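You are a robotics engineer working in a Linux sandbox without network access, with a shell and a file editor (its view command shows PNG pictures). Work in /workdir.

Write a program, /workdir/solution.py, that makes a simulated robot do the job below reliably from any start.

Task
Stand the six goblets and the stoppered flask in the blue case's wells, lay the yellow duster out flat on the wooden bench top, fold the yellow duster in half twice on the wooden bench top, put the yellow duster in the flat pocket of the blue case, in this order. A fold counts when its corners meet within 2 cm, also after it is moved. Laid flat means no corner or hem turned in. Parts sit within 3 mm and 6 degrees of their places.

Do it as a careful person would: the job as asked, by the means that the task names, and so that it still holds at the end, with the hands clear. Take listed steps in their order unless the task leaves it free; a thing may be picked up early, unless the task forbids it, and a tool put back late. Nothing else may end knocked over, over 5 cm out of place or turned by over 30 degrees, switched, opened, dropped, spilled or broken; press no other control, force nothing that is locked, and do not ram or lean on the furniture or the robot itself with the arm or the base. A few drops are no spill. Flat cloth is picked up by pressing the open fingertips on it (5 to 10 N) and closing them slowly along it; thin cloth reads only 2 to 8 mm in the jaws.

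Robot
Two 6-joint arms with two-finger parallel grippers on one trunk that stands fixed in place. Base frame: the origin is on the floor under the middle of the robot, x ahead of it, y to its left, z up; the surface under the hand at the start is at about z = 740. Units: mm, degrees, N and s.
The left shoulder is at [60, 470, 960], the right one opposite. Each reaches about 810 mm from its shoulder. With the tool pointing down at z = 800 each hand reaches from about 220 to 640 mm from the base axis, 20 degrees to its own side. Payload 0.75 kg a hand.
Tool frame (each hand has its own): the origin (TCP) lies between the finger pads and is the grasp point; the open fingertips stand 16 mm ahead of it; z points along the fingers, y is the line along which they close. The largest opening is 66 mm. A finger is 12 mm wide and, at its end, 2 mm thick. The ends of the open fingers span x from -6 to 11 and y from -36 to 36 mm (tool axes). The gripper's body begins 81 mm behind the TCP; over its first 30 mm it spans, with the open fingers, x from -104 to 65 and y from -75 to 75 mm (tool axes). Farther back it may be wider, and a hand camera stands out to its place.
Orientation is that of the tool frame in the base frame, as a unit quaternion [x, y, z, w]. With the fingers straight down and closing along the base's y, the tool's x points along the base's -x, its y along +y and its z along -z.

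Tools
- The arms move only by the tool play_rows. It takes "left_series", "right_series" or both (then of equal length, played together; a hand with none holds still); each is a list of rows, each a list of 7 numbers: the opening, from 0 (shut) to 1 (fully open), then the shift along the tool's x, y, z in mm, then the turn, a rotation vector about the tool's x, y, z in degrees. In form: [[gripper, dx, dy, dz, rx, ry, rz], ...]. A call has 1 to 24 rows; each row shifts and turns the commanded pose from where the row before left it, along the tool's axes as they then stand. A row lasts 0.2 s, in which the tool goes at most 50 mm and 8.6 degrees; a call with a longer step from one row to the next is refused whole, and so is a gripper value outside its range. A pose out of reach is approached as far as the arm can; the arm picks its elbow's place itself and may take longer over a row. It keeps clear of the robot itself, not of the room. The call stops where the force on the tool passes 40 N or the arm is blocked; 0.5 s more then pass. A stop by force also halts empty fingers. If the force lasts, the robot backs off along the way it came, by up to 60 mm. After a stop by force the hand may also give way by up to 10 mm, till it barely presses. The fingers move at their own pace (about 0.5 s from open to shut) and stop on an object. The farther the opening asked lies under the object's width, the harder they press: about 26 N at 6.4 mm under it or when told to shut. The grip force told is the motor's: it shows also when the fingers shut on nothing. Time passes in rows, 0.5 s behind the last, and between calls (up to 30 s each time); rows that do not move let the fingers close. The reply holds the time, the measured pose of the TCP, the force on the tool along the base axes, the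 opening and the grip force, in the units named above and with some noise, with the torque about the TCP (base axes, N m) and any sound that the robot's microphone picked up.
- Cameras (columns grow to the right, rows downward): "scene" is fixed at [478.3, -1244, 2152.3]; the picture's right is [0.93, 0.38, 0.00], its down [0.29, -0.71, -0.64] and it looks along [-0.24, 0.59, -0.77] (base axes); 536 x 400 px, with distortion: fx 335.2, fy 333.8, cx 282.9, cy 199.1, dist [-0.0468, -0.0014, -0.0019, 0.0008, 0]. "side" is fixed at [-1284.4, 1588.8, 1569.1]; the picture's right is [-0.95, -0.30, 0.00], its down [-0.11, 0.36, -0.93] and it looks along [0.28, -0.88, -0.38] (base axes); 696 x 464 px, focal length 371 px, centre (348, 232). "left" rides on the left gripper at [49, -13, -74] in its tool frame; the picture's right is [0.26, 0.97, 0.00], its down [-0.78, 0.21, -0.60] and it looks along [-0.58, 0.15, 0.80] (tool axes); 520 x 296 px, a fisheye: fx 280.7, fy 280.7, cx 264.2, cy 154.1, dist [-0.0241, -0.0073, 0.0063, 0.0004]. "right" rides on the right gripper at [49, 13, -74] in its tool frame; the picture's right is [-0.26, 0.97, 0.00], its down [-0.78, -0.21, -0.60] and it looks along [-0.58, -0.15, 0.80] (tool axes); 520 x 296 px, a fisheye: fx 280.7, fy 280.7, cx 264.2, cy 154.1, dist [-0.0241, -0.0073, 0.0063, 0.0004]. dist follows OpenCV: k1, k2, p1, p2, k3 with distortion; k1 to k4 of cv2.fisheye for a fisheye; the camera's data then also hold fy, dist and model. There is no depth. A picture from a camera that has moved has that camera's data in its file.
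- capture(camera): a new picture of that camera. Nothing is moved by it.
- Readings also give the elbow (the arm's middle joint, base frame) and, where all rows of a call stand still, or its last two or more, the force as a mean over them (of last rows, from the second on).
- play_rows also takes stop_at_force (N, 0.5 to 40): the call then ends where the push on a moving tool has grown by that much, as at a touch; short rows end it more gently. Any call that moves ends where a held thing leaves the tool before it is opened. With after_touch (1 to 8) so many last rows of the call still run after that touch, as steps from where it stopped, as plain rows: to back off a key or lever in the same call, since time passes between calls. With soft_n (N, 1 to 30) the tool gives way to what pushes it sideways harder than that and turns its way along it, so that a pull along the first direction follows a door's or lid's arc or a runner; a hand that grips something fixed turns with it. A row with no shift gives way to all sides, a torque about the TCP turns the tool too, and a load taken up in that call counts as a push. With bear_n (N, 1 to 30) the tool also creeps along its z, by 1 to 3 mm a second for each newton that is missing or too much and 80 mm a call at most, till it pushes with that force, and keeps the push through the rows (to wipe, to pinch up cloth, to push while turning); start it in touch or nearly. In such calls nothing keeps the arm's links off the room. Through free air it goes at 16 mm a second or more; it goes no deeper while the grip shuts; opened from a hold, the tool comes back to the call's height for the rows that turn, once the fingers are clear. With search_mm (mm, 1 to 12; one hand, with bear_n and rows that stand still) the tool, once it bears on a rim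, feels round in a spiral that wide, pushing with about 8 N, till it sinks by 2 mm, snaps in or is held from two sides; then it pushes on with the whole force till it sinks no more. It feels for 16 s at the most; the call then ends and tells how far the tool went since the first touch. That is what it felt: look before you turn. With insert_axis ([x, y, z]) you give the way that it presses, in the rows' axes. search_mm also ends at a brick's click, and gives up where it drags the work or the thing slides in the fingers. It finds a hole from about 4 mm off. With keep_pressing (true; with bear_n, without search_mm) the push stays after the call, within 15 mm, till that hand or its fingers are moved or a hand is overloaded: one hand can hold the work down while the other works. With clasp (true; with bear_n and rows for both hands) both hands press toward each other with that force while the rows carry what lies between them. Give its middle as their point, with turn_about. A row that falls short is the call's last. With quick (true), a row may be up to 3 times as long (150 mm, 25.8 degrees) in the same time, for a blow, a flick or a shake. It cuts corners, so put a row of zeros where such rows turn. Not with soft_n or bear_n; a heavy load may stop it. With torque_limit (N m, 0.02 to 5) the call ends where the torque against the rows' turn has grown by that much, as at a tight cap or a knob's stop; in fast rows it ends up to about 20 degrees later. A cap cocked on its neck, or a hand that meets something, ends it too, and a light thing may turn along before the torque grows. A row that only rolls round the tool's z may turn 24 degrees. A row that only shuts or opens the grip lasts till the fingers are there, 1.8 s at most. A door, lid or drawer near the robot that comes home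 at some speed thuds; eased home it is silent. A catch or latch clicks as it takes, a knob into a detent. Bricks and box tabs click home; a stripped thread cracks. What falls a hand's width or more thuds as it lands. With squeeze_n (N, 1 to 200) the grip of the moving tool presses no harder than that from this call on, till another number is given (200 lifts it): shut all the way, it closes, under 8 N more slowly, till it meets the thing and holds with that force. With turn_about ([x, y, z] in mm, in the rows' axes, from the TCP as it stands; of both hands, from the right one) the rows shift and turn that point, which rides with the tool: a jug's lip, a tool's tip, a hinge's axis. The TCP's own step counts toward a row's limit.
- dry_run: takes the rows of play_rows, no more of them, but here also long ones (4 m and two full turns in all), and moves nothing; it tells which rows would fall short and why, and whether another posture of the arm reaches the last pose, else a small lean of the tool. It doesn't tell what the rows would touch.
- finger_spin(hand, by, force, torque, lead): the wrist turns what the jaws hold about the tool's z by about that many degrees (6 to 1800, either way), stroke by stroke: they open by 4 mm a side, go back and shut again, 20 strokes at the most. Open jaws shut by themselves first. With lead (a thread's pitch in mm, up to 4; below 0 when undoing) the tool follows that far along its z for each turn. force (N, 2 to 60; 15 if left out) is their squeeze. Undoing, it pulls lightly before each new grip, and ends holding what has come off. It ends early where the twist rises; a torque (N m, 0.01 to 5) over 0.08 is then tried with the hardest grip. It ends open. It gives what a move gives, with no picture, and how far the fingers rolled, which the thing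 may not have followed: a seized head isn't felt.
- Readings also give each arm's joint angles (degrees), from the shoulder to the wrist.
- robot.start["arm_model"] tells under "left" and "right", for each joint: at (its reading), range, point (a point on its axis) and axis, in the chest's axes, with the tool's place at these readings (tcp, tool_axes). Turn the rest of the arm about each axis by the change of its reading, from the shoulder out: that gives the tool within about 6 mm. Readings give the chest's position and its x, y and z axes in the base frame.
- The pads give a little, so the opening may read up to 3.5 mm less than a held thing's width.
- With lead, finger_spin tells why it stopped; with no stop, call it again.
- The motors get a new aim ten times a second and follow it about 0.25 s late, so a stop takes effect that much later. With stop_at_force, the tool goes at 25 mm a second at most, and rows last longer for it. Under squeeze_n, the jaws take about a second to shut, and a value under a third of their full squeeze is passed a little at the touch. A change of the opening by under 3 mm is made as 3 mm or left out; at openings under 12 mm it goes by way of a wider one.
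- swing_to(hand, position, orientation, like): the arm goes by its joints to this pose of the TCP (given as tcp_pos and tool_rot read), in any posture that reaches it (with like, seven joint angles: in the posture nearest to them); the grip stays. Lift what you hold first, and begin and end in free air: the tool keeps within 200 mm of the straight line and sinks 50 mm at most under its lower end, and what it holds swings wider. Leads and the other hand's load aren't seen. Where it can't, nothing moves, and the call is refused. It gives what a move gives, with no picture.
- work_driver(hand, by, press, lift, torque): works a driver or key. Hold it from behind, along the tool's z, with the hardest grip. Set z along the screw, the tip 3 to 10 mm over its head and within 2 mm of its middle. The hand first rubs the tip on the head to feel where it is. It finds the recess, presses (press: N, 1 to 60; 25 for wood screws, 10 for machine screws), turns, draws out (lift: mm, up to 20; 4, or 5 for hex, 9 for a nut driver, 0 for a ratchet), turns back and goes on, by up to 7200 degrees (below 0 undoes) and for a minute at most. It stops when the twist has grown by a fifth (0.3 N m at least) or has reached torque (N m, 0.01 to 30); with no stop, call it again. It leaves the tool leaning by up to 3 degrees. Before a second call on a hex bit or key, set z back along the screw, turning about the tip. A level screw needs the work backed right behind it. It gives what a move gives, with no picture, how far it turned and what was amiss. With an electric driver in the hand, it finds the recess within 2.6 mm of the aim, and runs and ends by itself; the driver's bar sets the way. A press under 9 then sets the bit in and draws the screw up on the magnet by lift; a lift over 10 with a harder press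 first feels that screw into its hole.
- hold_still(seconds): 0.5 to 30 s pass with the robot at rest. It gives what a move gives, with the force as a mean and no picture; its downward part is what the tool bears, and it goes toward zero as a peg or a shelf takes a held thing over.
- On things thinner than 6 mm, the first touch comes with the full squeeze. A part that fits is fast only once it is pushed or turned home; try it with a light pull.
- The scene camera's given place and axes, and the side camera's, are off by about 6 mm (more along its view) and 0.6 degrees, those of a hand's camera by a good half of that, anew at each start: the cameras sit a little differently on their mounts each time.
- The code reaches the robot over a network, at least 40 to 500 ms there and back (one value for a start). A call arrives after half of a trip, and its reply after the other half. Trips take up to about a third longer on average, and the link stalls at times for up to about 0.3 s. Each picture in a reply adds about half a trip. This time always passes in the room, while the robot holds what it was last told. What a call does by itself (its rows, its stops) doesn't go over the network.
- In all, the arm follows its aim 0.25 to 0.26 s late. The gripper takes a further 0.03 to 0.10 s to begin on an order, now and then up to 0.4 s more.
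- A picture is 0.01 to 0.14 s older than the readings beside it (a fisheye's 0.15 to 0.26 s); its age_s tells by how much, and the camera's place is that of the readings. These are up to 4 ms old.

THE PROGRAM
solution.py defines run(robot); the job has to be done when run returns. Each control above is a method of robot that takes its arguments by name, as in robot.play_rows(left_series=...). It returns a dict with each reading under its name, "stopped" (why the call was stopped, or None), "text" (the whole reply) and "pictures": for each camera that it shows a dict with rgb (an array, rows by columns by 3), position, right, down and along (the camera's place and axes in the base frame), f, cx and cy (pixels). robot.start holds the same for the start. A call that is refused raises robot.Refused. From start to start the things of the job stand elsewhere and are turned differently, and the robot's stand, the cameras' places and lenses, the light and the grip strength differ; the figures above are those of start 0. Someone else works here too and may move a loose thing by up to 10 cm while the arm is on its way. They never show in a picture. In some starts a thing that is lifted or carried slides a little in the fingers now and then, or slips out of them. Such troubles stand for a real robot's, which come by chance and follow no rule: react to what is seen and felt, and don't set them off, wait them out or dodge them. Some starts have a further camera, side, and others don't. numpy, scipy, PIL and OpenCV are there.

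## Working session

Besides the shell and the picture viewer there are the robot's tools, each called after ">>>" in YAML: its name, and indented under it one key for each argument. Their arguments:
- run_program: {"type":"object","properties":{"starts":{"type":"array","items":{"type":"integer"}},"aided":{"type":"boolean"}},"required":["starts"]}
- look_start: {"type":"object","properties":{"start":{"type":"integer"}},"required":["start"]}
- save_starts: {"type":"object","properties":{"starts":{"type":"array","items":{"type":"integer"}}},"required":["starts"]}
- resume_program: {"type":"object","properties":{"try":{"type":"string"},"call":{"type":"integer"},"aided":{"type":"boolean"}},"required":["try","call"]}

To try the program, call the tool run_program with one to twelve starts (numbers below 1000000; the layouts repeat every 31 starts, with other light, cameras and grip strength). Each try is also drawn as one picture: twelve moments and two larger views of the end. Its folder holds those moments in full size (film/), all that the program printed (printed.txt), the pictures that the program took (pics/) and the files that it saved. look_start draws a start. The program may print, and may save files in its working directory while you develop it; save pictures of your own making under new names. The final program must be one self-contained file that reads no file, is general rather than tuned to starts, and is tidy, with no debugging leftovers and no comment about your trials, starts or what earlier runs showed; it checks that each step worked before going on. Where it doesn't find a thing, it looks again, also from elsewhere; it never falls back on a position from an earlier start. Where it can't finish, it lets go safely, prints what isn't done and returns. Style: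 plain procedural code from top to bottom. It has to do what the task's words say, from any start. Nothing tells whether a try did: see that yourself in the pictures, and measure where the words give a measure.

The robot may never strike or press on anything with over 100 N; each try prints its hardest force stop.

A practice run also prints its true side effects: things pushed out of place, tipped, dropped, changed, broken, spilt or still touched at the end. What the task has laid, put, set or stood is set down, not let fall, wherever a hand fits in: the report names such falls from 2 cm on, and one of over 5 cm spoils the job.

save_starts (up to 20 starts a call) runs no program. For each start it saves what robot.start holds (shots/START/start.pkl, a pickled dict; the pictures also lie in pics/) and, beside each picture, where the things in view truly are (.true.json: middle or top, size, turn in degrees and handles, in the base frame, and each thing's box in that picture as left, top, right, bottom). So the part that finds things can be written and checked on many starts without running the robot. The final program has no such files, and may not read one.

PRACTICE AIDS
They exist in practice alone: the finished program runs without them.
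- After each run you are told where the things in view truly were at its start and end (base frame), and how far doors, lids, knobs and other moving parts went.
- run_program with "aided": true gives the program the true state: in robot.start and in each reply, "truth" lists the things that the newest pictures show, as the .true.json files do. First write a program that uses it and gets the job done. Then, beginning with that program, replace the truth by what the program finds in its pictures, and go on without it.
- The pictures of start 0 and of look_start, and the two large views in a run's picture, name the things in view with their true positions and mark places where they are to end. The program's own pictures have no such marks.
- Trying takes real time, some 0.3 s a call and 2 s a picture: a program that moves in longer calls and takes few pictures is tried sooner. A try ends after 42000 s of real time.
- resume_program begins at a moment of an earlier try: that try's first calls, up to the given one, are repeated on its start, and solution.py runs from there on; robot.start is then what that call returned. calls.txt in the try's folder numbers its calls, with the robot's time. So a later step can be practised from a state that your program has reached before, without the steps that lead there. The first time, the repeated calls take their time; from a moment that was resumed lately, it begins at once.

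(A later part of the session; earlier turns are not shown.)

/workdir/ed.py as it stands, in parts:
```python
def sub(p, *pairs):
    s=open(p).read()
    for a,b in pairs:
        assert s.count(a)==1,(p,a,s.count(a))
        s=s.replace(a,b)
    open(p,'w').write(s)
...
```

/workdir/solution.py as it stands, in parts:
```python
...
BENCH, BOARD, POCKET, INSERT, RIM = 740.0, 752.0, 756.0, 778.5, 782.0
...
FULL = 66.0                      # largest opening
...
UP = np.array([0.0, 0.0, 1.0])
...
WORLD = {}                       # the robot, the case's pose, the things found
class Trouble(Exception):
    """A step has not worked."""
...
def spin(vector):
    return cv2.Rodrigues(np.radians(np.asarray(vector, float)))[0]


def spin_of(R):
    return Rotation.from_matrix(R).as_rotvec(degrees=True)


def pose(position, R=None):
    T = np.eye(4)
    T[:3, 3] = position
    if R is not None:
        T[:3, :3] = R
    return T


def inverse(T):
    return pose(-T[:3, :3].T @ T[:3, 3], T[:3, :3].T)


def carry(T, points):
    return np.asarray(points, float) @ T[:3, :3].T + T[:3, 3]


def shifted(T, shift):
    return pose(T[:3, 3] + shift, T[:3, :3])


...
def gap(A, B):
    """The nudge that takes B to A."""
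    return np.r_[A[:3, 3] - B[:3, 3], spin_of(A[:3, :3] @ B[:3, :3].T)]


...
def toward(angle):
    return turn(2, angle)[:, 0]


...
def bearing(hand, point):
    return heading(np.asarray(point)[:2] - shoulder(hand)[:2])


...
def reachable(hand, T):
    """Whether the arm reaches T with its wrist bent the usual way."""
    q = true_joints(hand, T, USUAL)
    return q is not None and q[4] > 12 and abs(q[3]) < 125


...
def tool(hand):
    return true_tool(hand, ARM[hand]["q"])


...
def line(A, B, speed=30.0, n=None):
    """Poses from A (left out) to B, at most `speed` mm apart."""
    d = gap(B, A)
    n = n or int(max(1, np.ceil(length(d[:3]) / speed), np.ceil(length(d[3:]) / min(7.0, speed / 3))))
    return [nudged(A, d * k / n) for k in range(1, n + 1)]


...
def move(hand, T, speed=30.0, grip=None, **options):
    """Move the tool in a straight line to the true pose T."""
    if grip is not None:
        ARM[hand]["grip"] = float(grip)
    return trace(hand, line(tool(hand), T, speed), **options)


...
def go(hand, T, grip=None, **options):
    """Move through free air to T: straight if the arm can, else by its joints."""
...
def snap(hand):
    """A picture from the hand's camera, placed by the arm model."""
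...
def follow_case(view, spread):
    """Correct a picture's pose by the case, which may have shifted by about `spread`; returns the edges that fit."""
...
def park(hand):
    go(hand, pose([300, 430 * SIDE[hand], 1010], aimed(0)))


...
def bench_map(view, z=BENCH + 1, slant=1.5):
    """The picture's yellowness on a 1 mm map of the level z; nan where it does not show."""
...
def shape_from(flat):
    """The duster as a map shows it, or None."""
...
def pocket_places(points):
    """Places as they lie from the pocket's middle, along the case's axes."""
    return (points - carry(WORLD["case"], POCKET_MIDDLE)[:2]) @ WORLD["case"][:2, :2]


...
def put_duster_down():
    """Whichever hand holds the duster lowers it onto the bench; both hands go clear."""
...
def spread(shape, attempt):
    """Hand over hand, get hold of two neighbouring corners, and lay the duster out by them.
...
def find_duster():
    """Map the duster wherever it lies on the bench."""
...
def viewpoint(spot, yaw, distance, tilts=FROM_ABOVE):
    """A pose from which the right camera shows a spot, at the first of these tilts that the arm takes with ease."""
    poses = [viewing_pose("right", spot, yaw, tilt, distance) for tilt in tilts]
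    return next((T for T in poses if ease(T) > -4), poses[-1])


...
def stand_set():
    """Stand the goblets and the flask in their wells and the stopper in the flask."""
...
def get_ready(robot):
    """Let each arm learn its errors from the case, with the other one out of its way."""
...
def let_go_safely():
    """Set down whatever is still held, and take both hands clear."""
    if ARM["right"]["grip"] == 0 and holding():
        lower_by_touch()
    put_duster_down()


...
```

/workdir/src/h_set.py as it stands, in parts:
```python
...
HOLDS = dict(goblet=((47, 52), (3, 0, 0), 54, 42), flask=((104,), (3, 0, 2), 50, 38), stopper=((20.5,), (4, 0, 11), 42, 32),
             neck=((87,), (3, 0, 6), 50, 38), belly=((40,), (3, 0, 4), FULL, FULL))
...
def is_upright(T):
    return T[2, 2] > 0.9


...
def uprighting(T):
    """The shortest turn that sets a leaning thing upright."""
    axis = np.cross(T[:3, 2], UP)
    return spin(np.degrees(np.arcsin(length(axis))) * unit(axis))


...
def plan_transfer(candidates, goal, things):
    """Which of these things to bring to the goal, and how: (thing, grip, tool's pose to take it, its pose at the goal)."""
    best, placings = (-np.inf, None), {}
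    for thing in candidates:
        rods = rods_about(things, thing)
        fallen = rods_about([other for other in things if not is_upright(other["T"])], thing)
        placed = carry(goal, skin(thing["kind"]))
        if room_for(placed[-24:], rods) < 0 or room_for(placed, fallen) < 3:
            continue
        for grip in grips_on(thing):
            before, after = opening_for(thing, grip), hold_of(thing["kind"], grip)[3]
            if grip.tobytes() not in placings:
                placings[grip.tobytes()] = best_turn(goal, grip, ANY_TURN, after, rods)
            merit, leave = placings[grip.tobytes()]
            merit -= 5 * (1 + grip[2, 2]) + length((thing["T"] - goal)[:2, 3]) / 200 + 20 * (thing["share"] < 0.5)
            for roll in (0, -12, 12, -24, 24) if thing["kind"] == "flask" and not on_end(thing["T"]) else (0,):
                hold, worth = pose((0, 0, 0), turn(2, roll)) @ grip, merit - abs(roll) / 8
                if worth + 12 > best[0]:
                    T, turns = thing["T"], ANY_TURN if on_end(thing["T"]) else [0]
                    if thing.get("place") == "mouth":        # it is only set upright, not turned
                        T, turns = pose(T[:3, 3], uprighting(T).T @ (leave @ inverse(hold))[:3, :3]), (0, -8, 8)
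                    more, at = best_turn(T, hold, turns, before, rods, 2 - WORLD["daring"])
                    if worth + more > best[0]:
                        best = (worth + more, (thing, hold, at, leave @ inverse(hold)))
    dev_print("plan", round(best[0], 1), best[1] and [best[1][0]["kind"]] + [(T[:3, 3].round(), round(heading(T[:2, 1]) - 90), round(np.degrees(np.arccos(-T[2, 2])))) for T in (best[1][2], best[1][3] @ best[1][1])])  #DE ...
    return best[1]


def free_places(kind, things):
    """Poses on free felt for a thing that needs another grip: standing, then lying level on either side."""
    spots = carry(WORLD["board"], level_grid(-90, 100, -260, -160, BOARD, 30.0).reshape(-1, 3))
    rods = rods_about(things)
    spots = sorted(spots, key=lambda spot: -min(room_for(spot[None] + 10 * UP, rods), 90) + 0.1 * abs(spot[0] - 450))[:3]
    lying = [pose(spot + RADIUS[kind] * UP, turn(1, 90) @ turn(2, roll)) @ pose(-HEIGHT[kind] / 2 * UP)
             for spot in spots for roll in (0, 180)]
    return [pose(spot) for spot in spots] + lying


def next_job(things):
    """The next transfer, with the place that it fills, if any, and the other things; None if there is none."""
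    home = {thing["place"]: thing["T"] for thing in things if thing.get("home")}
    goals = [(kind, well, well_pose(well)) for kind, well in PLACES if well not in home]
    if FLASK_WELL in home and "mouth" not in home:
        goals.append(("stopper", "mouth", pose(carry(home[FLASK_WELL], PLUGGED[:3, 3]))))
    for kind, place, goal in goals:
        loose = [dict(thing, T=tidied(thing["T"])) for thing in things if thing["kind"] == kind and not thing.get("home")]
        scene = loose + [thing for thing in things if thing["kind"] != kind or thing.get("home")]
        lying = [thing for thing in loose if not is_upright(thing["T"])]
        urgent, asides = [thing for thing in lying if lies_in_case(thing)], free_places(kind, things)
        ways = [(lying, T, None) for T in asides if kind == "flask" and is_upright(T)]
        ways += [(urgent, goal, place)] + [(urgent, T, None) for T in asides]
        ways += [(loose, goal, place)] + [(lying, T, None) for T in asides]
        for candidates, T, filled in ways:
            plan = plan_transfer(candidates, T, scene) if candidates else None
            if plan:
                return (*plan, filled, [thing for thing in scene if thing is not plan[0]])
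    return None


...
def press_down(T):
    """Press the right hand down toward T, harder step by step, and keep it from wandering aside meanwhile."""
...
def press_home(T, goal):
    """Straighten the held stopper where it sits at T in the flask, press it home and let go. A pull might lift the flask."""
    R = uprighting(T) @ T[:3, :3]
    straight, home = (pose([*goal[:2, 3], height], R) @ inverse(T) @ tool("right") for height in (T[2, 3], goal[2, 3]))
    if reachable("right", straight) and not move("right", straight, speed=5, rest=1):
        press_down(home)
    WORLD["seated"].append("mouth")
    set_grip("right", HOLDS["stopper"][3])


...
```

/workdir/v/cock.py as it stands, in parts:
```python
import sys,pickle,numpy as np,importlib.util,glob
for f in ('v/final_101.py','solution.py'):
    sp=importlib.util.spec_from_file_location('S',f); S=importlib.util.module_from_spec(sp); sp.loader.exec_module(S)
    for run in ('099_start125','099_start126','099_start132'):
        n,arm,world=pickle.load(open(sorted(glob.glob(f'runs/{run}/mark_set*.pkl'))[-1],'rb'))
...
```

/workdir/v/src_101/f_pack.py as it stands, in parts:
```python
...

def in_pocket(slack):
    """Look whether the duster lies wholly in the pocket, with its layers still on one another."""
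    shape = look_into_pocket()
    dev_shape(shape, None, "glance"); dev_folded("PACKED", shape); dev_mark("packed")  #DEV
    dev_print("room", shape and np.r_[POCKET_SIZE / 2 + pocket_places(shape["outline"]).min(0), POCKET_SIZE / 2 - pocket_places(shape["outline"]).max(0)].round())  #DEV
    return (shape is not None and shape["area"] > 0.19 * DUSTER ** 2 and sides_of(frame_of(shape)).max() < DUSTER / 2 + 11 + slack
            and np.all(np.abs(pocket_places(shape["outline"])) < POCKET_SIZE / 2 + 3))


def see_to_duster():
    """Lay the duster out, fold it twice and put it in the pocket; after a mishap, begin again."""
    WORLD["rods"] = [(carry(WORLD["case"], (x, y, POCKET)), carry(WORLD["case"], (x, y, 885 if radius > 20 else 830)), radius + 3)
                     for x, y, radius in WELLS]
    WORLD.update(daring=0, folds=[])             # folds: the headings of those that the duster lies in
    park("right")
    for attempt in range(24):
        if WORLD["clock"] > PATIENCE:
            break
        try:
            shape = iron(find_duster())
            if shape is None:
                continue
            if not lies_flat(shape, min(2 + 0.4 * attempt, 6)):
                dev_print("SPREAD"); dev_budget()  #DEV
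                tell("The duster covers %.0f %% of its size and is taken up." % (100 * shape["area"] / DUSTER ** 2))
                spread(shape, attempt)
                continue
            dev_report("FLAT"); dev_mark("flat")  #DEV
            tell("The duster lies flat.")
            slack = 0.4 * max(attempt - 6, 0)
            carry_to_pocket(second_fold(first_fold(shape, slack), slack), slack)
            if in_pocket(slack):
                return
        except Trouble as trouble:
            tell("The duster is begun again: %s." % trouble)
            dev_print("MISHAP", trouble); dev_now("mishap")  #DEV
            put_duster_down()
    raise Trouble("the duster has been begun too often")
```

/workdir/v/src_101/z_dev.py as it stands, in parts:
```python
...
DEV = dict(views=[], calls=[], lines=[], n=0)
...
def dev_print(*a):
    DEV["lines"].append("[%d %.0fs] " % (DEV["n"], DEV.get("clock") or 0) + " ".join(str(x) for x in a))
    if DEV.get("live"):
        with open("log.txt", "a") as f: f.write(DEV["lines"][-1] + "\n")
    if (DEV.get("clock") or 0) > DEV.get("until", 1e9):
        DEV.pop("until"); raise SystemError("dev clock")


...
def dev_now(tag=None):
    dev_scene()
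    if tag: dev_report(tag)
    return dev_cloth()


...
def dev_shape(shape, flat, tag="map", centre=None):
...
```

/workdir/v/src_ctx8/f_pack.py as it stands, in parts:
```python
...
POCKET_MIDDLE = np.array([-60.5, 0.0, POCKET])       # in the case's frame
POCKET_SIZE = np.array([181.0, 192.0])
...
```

```bash
cd /workdir && python3 - <<'E'
from ed import sub
sub('src/h_set.py', ('''(leave @ inverse(hold))[:3, :3]), (0, -8, 8)''','''(leave @ inverse(hold))[:3, :3]), [0]'''),
('''def free_places(kind, things):''','''def plan_straightening(stopper, goal, others):
    """As next_job, for a stopper that sits cocked in the flask. Where the wrist cannot undo all its lean, it undoes a part."""
    collar, lean = HOLDS["stopper"][0][0] * UP, spin_of(uprighting(stopper["T"]).T)
    for share in (1, 0.75, 0.5, 0.25, 0):
        T = pose(carry(stopper["T"], collar), spin(share * lean)) @ pose(-collar)
        plan = plan_transfer([dict(stopper, T=T)], goal, others)
        if plan:
            return (*plan, "mouth", others)
    return None


def free_places(kind, things):'''),
('''        lying = [thing for thing in loose if not is_upright(thing["T"])]
''','''        for thing in loose:
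            if thing.get("place") == "mouth":
                return plan_straightening(thing, goal, scene[len(loose):])
        lying = [thing for thing in loose if not is_upright(thing["T"])]
'''),
('''    R = uprighting(T) @ T[:3, :3]
    straight, home = (pose([*goal[:2, 3], height], R) @ inverse(T) @ tool("right") for height in (T[2, 3], goal[2, 3]))
    if reachable("right", straight) and not move("right", straight, speed=5, rest=1):
        press_down(home)
''','''    straight = pose([*goal[:2, 3], T[2, 3]], uprighting(T) @ T[:3, :3]) @ inverse(T) @ tool("right")
    way = [P for P in line(tool("right"), straight, n=10) if reachable("right", P)]
    dev_print("straighten", len(way), gap(straight, tool("right")).round(1))  #DEV
    if way and not move("right", way[-1], speed=5, rest=1):
        press_down(shifted(way[-1], (goal[2, 3] - T[2, 3]) * UP))
'''))
E
sed -i "s/for f in ('v\/final_101.py','solution.py')/for f in ('solution.py',)/; s/,'099_start132')/)/" v/cock.py; python3 final.py && time python3 v/cock.py; grep -h "^def reachable" -A6 src/*.py;  grep -h "^def line" -A8 src/*.py; grep -h "^def move" -A8 src/*.py; cat src/t_plug.py; grep -h "^def dev_press" -A6 src/z_dev.py; grep -h " press \|PLUG" runs/099_start1{25,26,29}/log.txt | cut -c1-200
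```

```text
unused: ['gripper_body']
twice: set()
  3108  20821 152329 solution.py
0
solut -63 ['mouth:True tilt 25>25', 'mouth:True tilt 25>40', 'mouth:True tilt 32>24', 'mouth:True tilt 44>25', 'mouth:True tilt 31>25', 'mouth:True tilt 25>40', 'mouth:True tilt 76>49']
solut -19 ['mouth:True tilt 34>34', 'mouth:True tilt 35>45', 'mouth:True tilt 40>34', 'mouth:True tilt 49>29', 'mouth:True tilt 39>34', 'mouth:True tilt 32>40', 'mouth:True tilt 77>50']
def reachable(hand, T):
    """Whether the arm reaches T with its wrist bent the usual way."""
    q = true_joints(hand, T, USUAL)
    return q is not None and q[4] > 12 and abs(q[3]) < 125


def first_reachable(hand, poses):
def line(A, B, speed=30.0, n=None):
    """Poses from A (left out) to B, at most `speed` mm apart."""
    d = gap(B, A)
    n = n or int(max(1, np.ceil(length(d[:3]) / speed), np.ceil(length(d[3:]) / min(7.0, speed / 3))))
    return [nudged(A, d * k / n) for k in range(1, n + 1)]


def joint_path(hand, poses, q=None):
    """Motor angles along a path of true poses; None if the arm cannot follow it."""
def move(hand, T, speed=30.0, grip=None, **options):
    """Move the tool in a straight line to the true pose T."""
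    if grip is not None:
        ARM[hand]["grip"] = float(grip)
    return trace(hand, line(tool(hand), T, speed), **options)


def anchor(hand):
    """In free air: make the commanded pose known again after a call that changed it."""


def main(robot):
    dev_begin(robot)
    for _ in range(3):
        things = [t for t in survey_set(SET_VIEWS, ()) if t.get("home") or t["kind"] == "stopper"]
        job = next_job(things)
        if job is None:
            return
        transfer(*job)
def dev_press(T, aim):
    arm = ARM["right"]
    dev_print("press", gap(tool("right"), T).round(1), "F", arm["force"], arm["width"])


def dev_folded(tag, shape, frame=None):
    if shape is None: return dev_print(tag, "no shape")
[201 364s] press [-0.9 -0.1  1.1 -0.1  0.1 -0.1] F [-9.7 -7.9  7.3] 20.7
[202 366s] press [-1.  -0.  -0.2 -0.2  0.3  0.1] F [-7.4 -5.5 10.9] 20.7
[203 367s] press [-1.  -0.1 -0.4 -0.3  0.5  0.1] F [-10.2  -7.7  14.1] 20.7
[204 368s] press [-0.7 -0.2 -1.2 -0.1  0.4  0.1] F [ 7.9  7.6 21. ] 20.7
[205 370s] press [-0.8 -0.6 -2.4 -0.2  0.3 -0.1] F [ 7.9  7.3 23.8] 20.7
[206 371s] press [-1.3 -0.7 -2.5 -0.3  0.5 -0.2] F [-5.2 -4.1 24.5] 20.7
[207 372s] press [-1.  -0.7 -2.7 -0.2  0.4 -0.3] F [ 9.4  8.7 31.7] 20.7
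[227 402s] PLUG [-0.2 -0.4  0. ] 0.76 [0.76, 0.58] 2 [([562.0, -69.0, 883.0], 1)]
[278 455s] press [ 0.3 -0.1  3.2  0.2 -0.2  0. ] F [-2.3 -2.8  9.5] 20.4
[279 457s] press [-0.9 -1.2  1.9 -0.4  0.2 -0.3] F [-1.6 -1.6 12.4] 20.6
[280 458s] press [-1.2 -1.4  1.2 -0.3  0.5 -0.1] F [-5.3 -4.5 16.4] 20.6
[281 459s] press [-1.2 -1.2  0.6 -0.3  0.4  0. ] F [-0.1  0.5 21. ] 20.6
[282 460s] press [-1.1 -1.3  0.3 -0.5  0.3 -0.1] F [-1.8 -2.  23.7] 20.6
[283 461s] press [-0.8 -0.9  0.1 -0.5  0.2  0.2] F [ 1.4  2.1 27.9] 20.6
[303 487s] PLUG [-0.7 -0.3  1.5] 0.71 [0.71, 0.6] 2 [([560.0, -19.0, 884.0], 2)]
[227 449s] press [ 0.2 -0.4  1.6  0.  -0.2  0. ] F [ 5.3  4.4 10.8] 20.4
[228 450s] press [-0.5 -1.   0.6 -0.2  0.1  0.1] F [-1.3 -1.1 11.8] 20.4
[229 452s] press [-1.1 -1.6 -0.6 -0.5  0.4 -0. ] F [-6.5 -6.2 14.4] 20.4
[230 453s] press [-1.2 -1.7 -1.6 -0.5  0.5 -0.1] F [-7.1 -6.5 17.9] 20.4
[231 454s] press [-0.9 -1.7 -2.6 -0.5  0.4  0.1] F [-1.3 -1.5 23. ] 20.4
[232 456s] press [-1.  -1.8 -5.7 -0.4  0.9  0.1] F [-0.3 -0.6 25.5] 20.4
[252 485s] PLUG [-0.6 -0.5  0.4] 0.75 [0.75, 0.65] 3 [([559.0, -20.0, 882.0], 0)]
real	0m4.219s
user	0m3.965s
sys	0m0.066s
```

```bash
cd /workdir && python3 - <<'E'
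from ed import sub
sub('src/f_pack.py', ('''def in_pocket(slack):''','''def rise_of_corners(shape):
    """How far the packed duster's corners stand up. Seen aslant, what is raised seems to lie farther off than from above."""
    from_above, spot = pocket_places(shape["outline"]), carry(WORLD["case"], POCKET_MIDDLE + (30, 30, 0))
    park("left")
    go("right", viewpoint(spot, bearing("right", spot), 280, range(22, 0, -4)), grip=FULL, rest=2)
    view = snap("right")
    park("right")
    follow_case(view, 0.3)
    aslant, eye = shape_from(bench_map(view, POCKET + 4, 3)), view["T"][:3, 3]
    dev_shape(aslant, None, "glance"); view["tag"] = "aslant"  #DEV
    if aslant is None:
        return 0.0
    near, far = (np.linalg.norm(places - pocket_places(eye[:2]), axis=1).max() for places in (from_above, pocket_places(aslant["outline"])))
    dev_print("RISE", round((1 - near / far) * (eye[2] - POCKET), 1), round(near), round(far), round(eye[2] - POCKET))  #DEV
    return (1 - near / far) * (eye[2] - POCKET)


def in_pocket(slack):'''),
('''            and np.all(np.abs(pocket_places(shape["outline"])) < POCKET_SIZE / 2 + 3))''',
'''            and np.all(np.abs(pocket_places(shape["outline"])) < POCKET_SIZE / 2 + 3) and rise_of_corners(shape) < 13 + slack)'''),
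('''            if in_pocket(slack):
                return
''','''            if in_pocket(slack):
                return
            raise Trouble("it does not lie neatly in the pocket")
'''))
E
cat > src/t_again.py <<'E'


def main(robot):
    global press_down
    DEV["until"] = 1900
    get_ready(robot)
    real = press_down

    def cock(T):
        global press_down
        press_down = real
        side = 38 + (0, 0, 0, 90, 180, -90)[int(robot.start["left_tcp_pos"][0] * 10) % 6]
        here = tool("right")
        foot = carry(here, (4, 0, 11)) - 17 * UP
        for lean in (20, 15, 10, 5, 0):
            P = pose(foot + 1 * UP + (20 - lean) / 4 * toward(side), spin(lean * toward(side + 90))) @ pose(-foot) @ here
            if reachable("right", P):
                dev_print("COCK", side, lean)
                move("right", P, speed=6, rest=1)
                return
    press_down = cock
    try:
        stand_set()
    except Trouble as trouble:
        dev_print("STOPPED", trouble)
        let_go_safely()
    for _ in range(3):
        see_to_duster()
        dev_print("CLOTH DONE"); dev_now("END")
        shape = find_duster()
        WORLD["folds"] = [0, 90]
        try:
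            spread(shape, 0)
        except Trouble as trouble:
            dev_print("MISHAP", trouble)
            put_duster_down()
E
grep -h "^def dev_shape" -A12 src/z_dev.py; grep -n "until" src/z_dev.py; ./build.sh t_again && python3 names.py solution.py | cut -c1-200
```

```text
def dev_shape(shape, flat, tag="map", centre=None):
    views = [v for v in DEV["views"][DEV.get("mapped", 0):] if not v.get("board") and v["width"] > 60 and v["T"][2, 3] > 950][-5:] if tag == "map" else DEV["views"][-1:]
    DEV["mapped"] = len(DEV["views"])
    t = dev_truth("yellow duster")
    v = DEV["views"][-1]; v["tag"] = tag; v["group"] = [w["id"] for w in views]
    DEV.setdefault("shown", {})[v["id"]] = cv2.imencode(".jpg", dev_draw(shape, flat, views, dev_cloth() if t and "true_case" in WORLD else None, centre))[1]
    dev_print(tag, "view", v["id"], "n", len(views), "area", shape and shape["area"], "open", t and t[0]["lies_open"])


def dev_press(T, aim):
    arm = ARM["right"]
    dev_print("press", gap(tool("right"), T).round(1), "F", arm["force"], arm["width"])

32:    if (DEV.get("clock") or 0) > DEV.get("until", 1e9):
33:        DEV.pop("until"); raise SystemError("dev clock")
unused: ['JOB', 'gripper_body']
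twice: {'run'}
```

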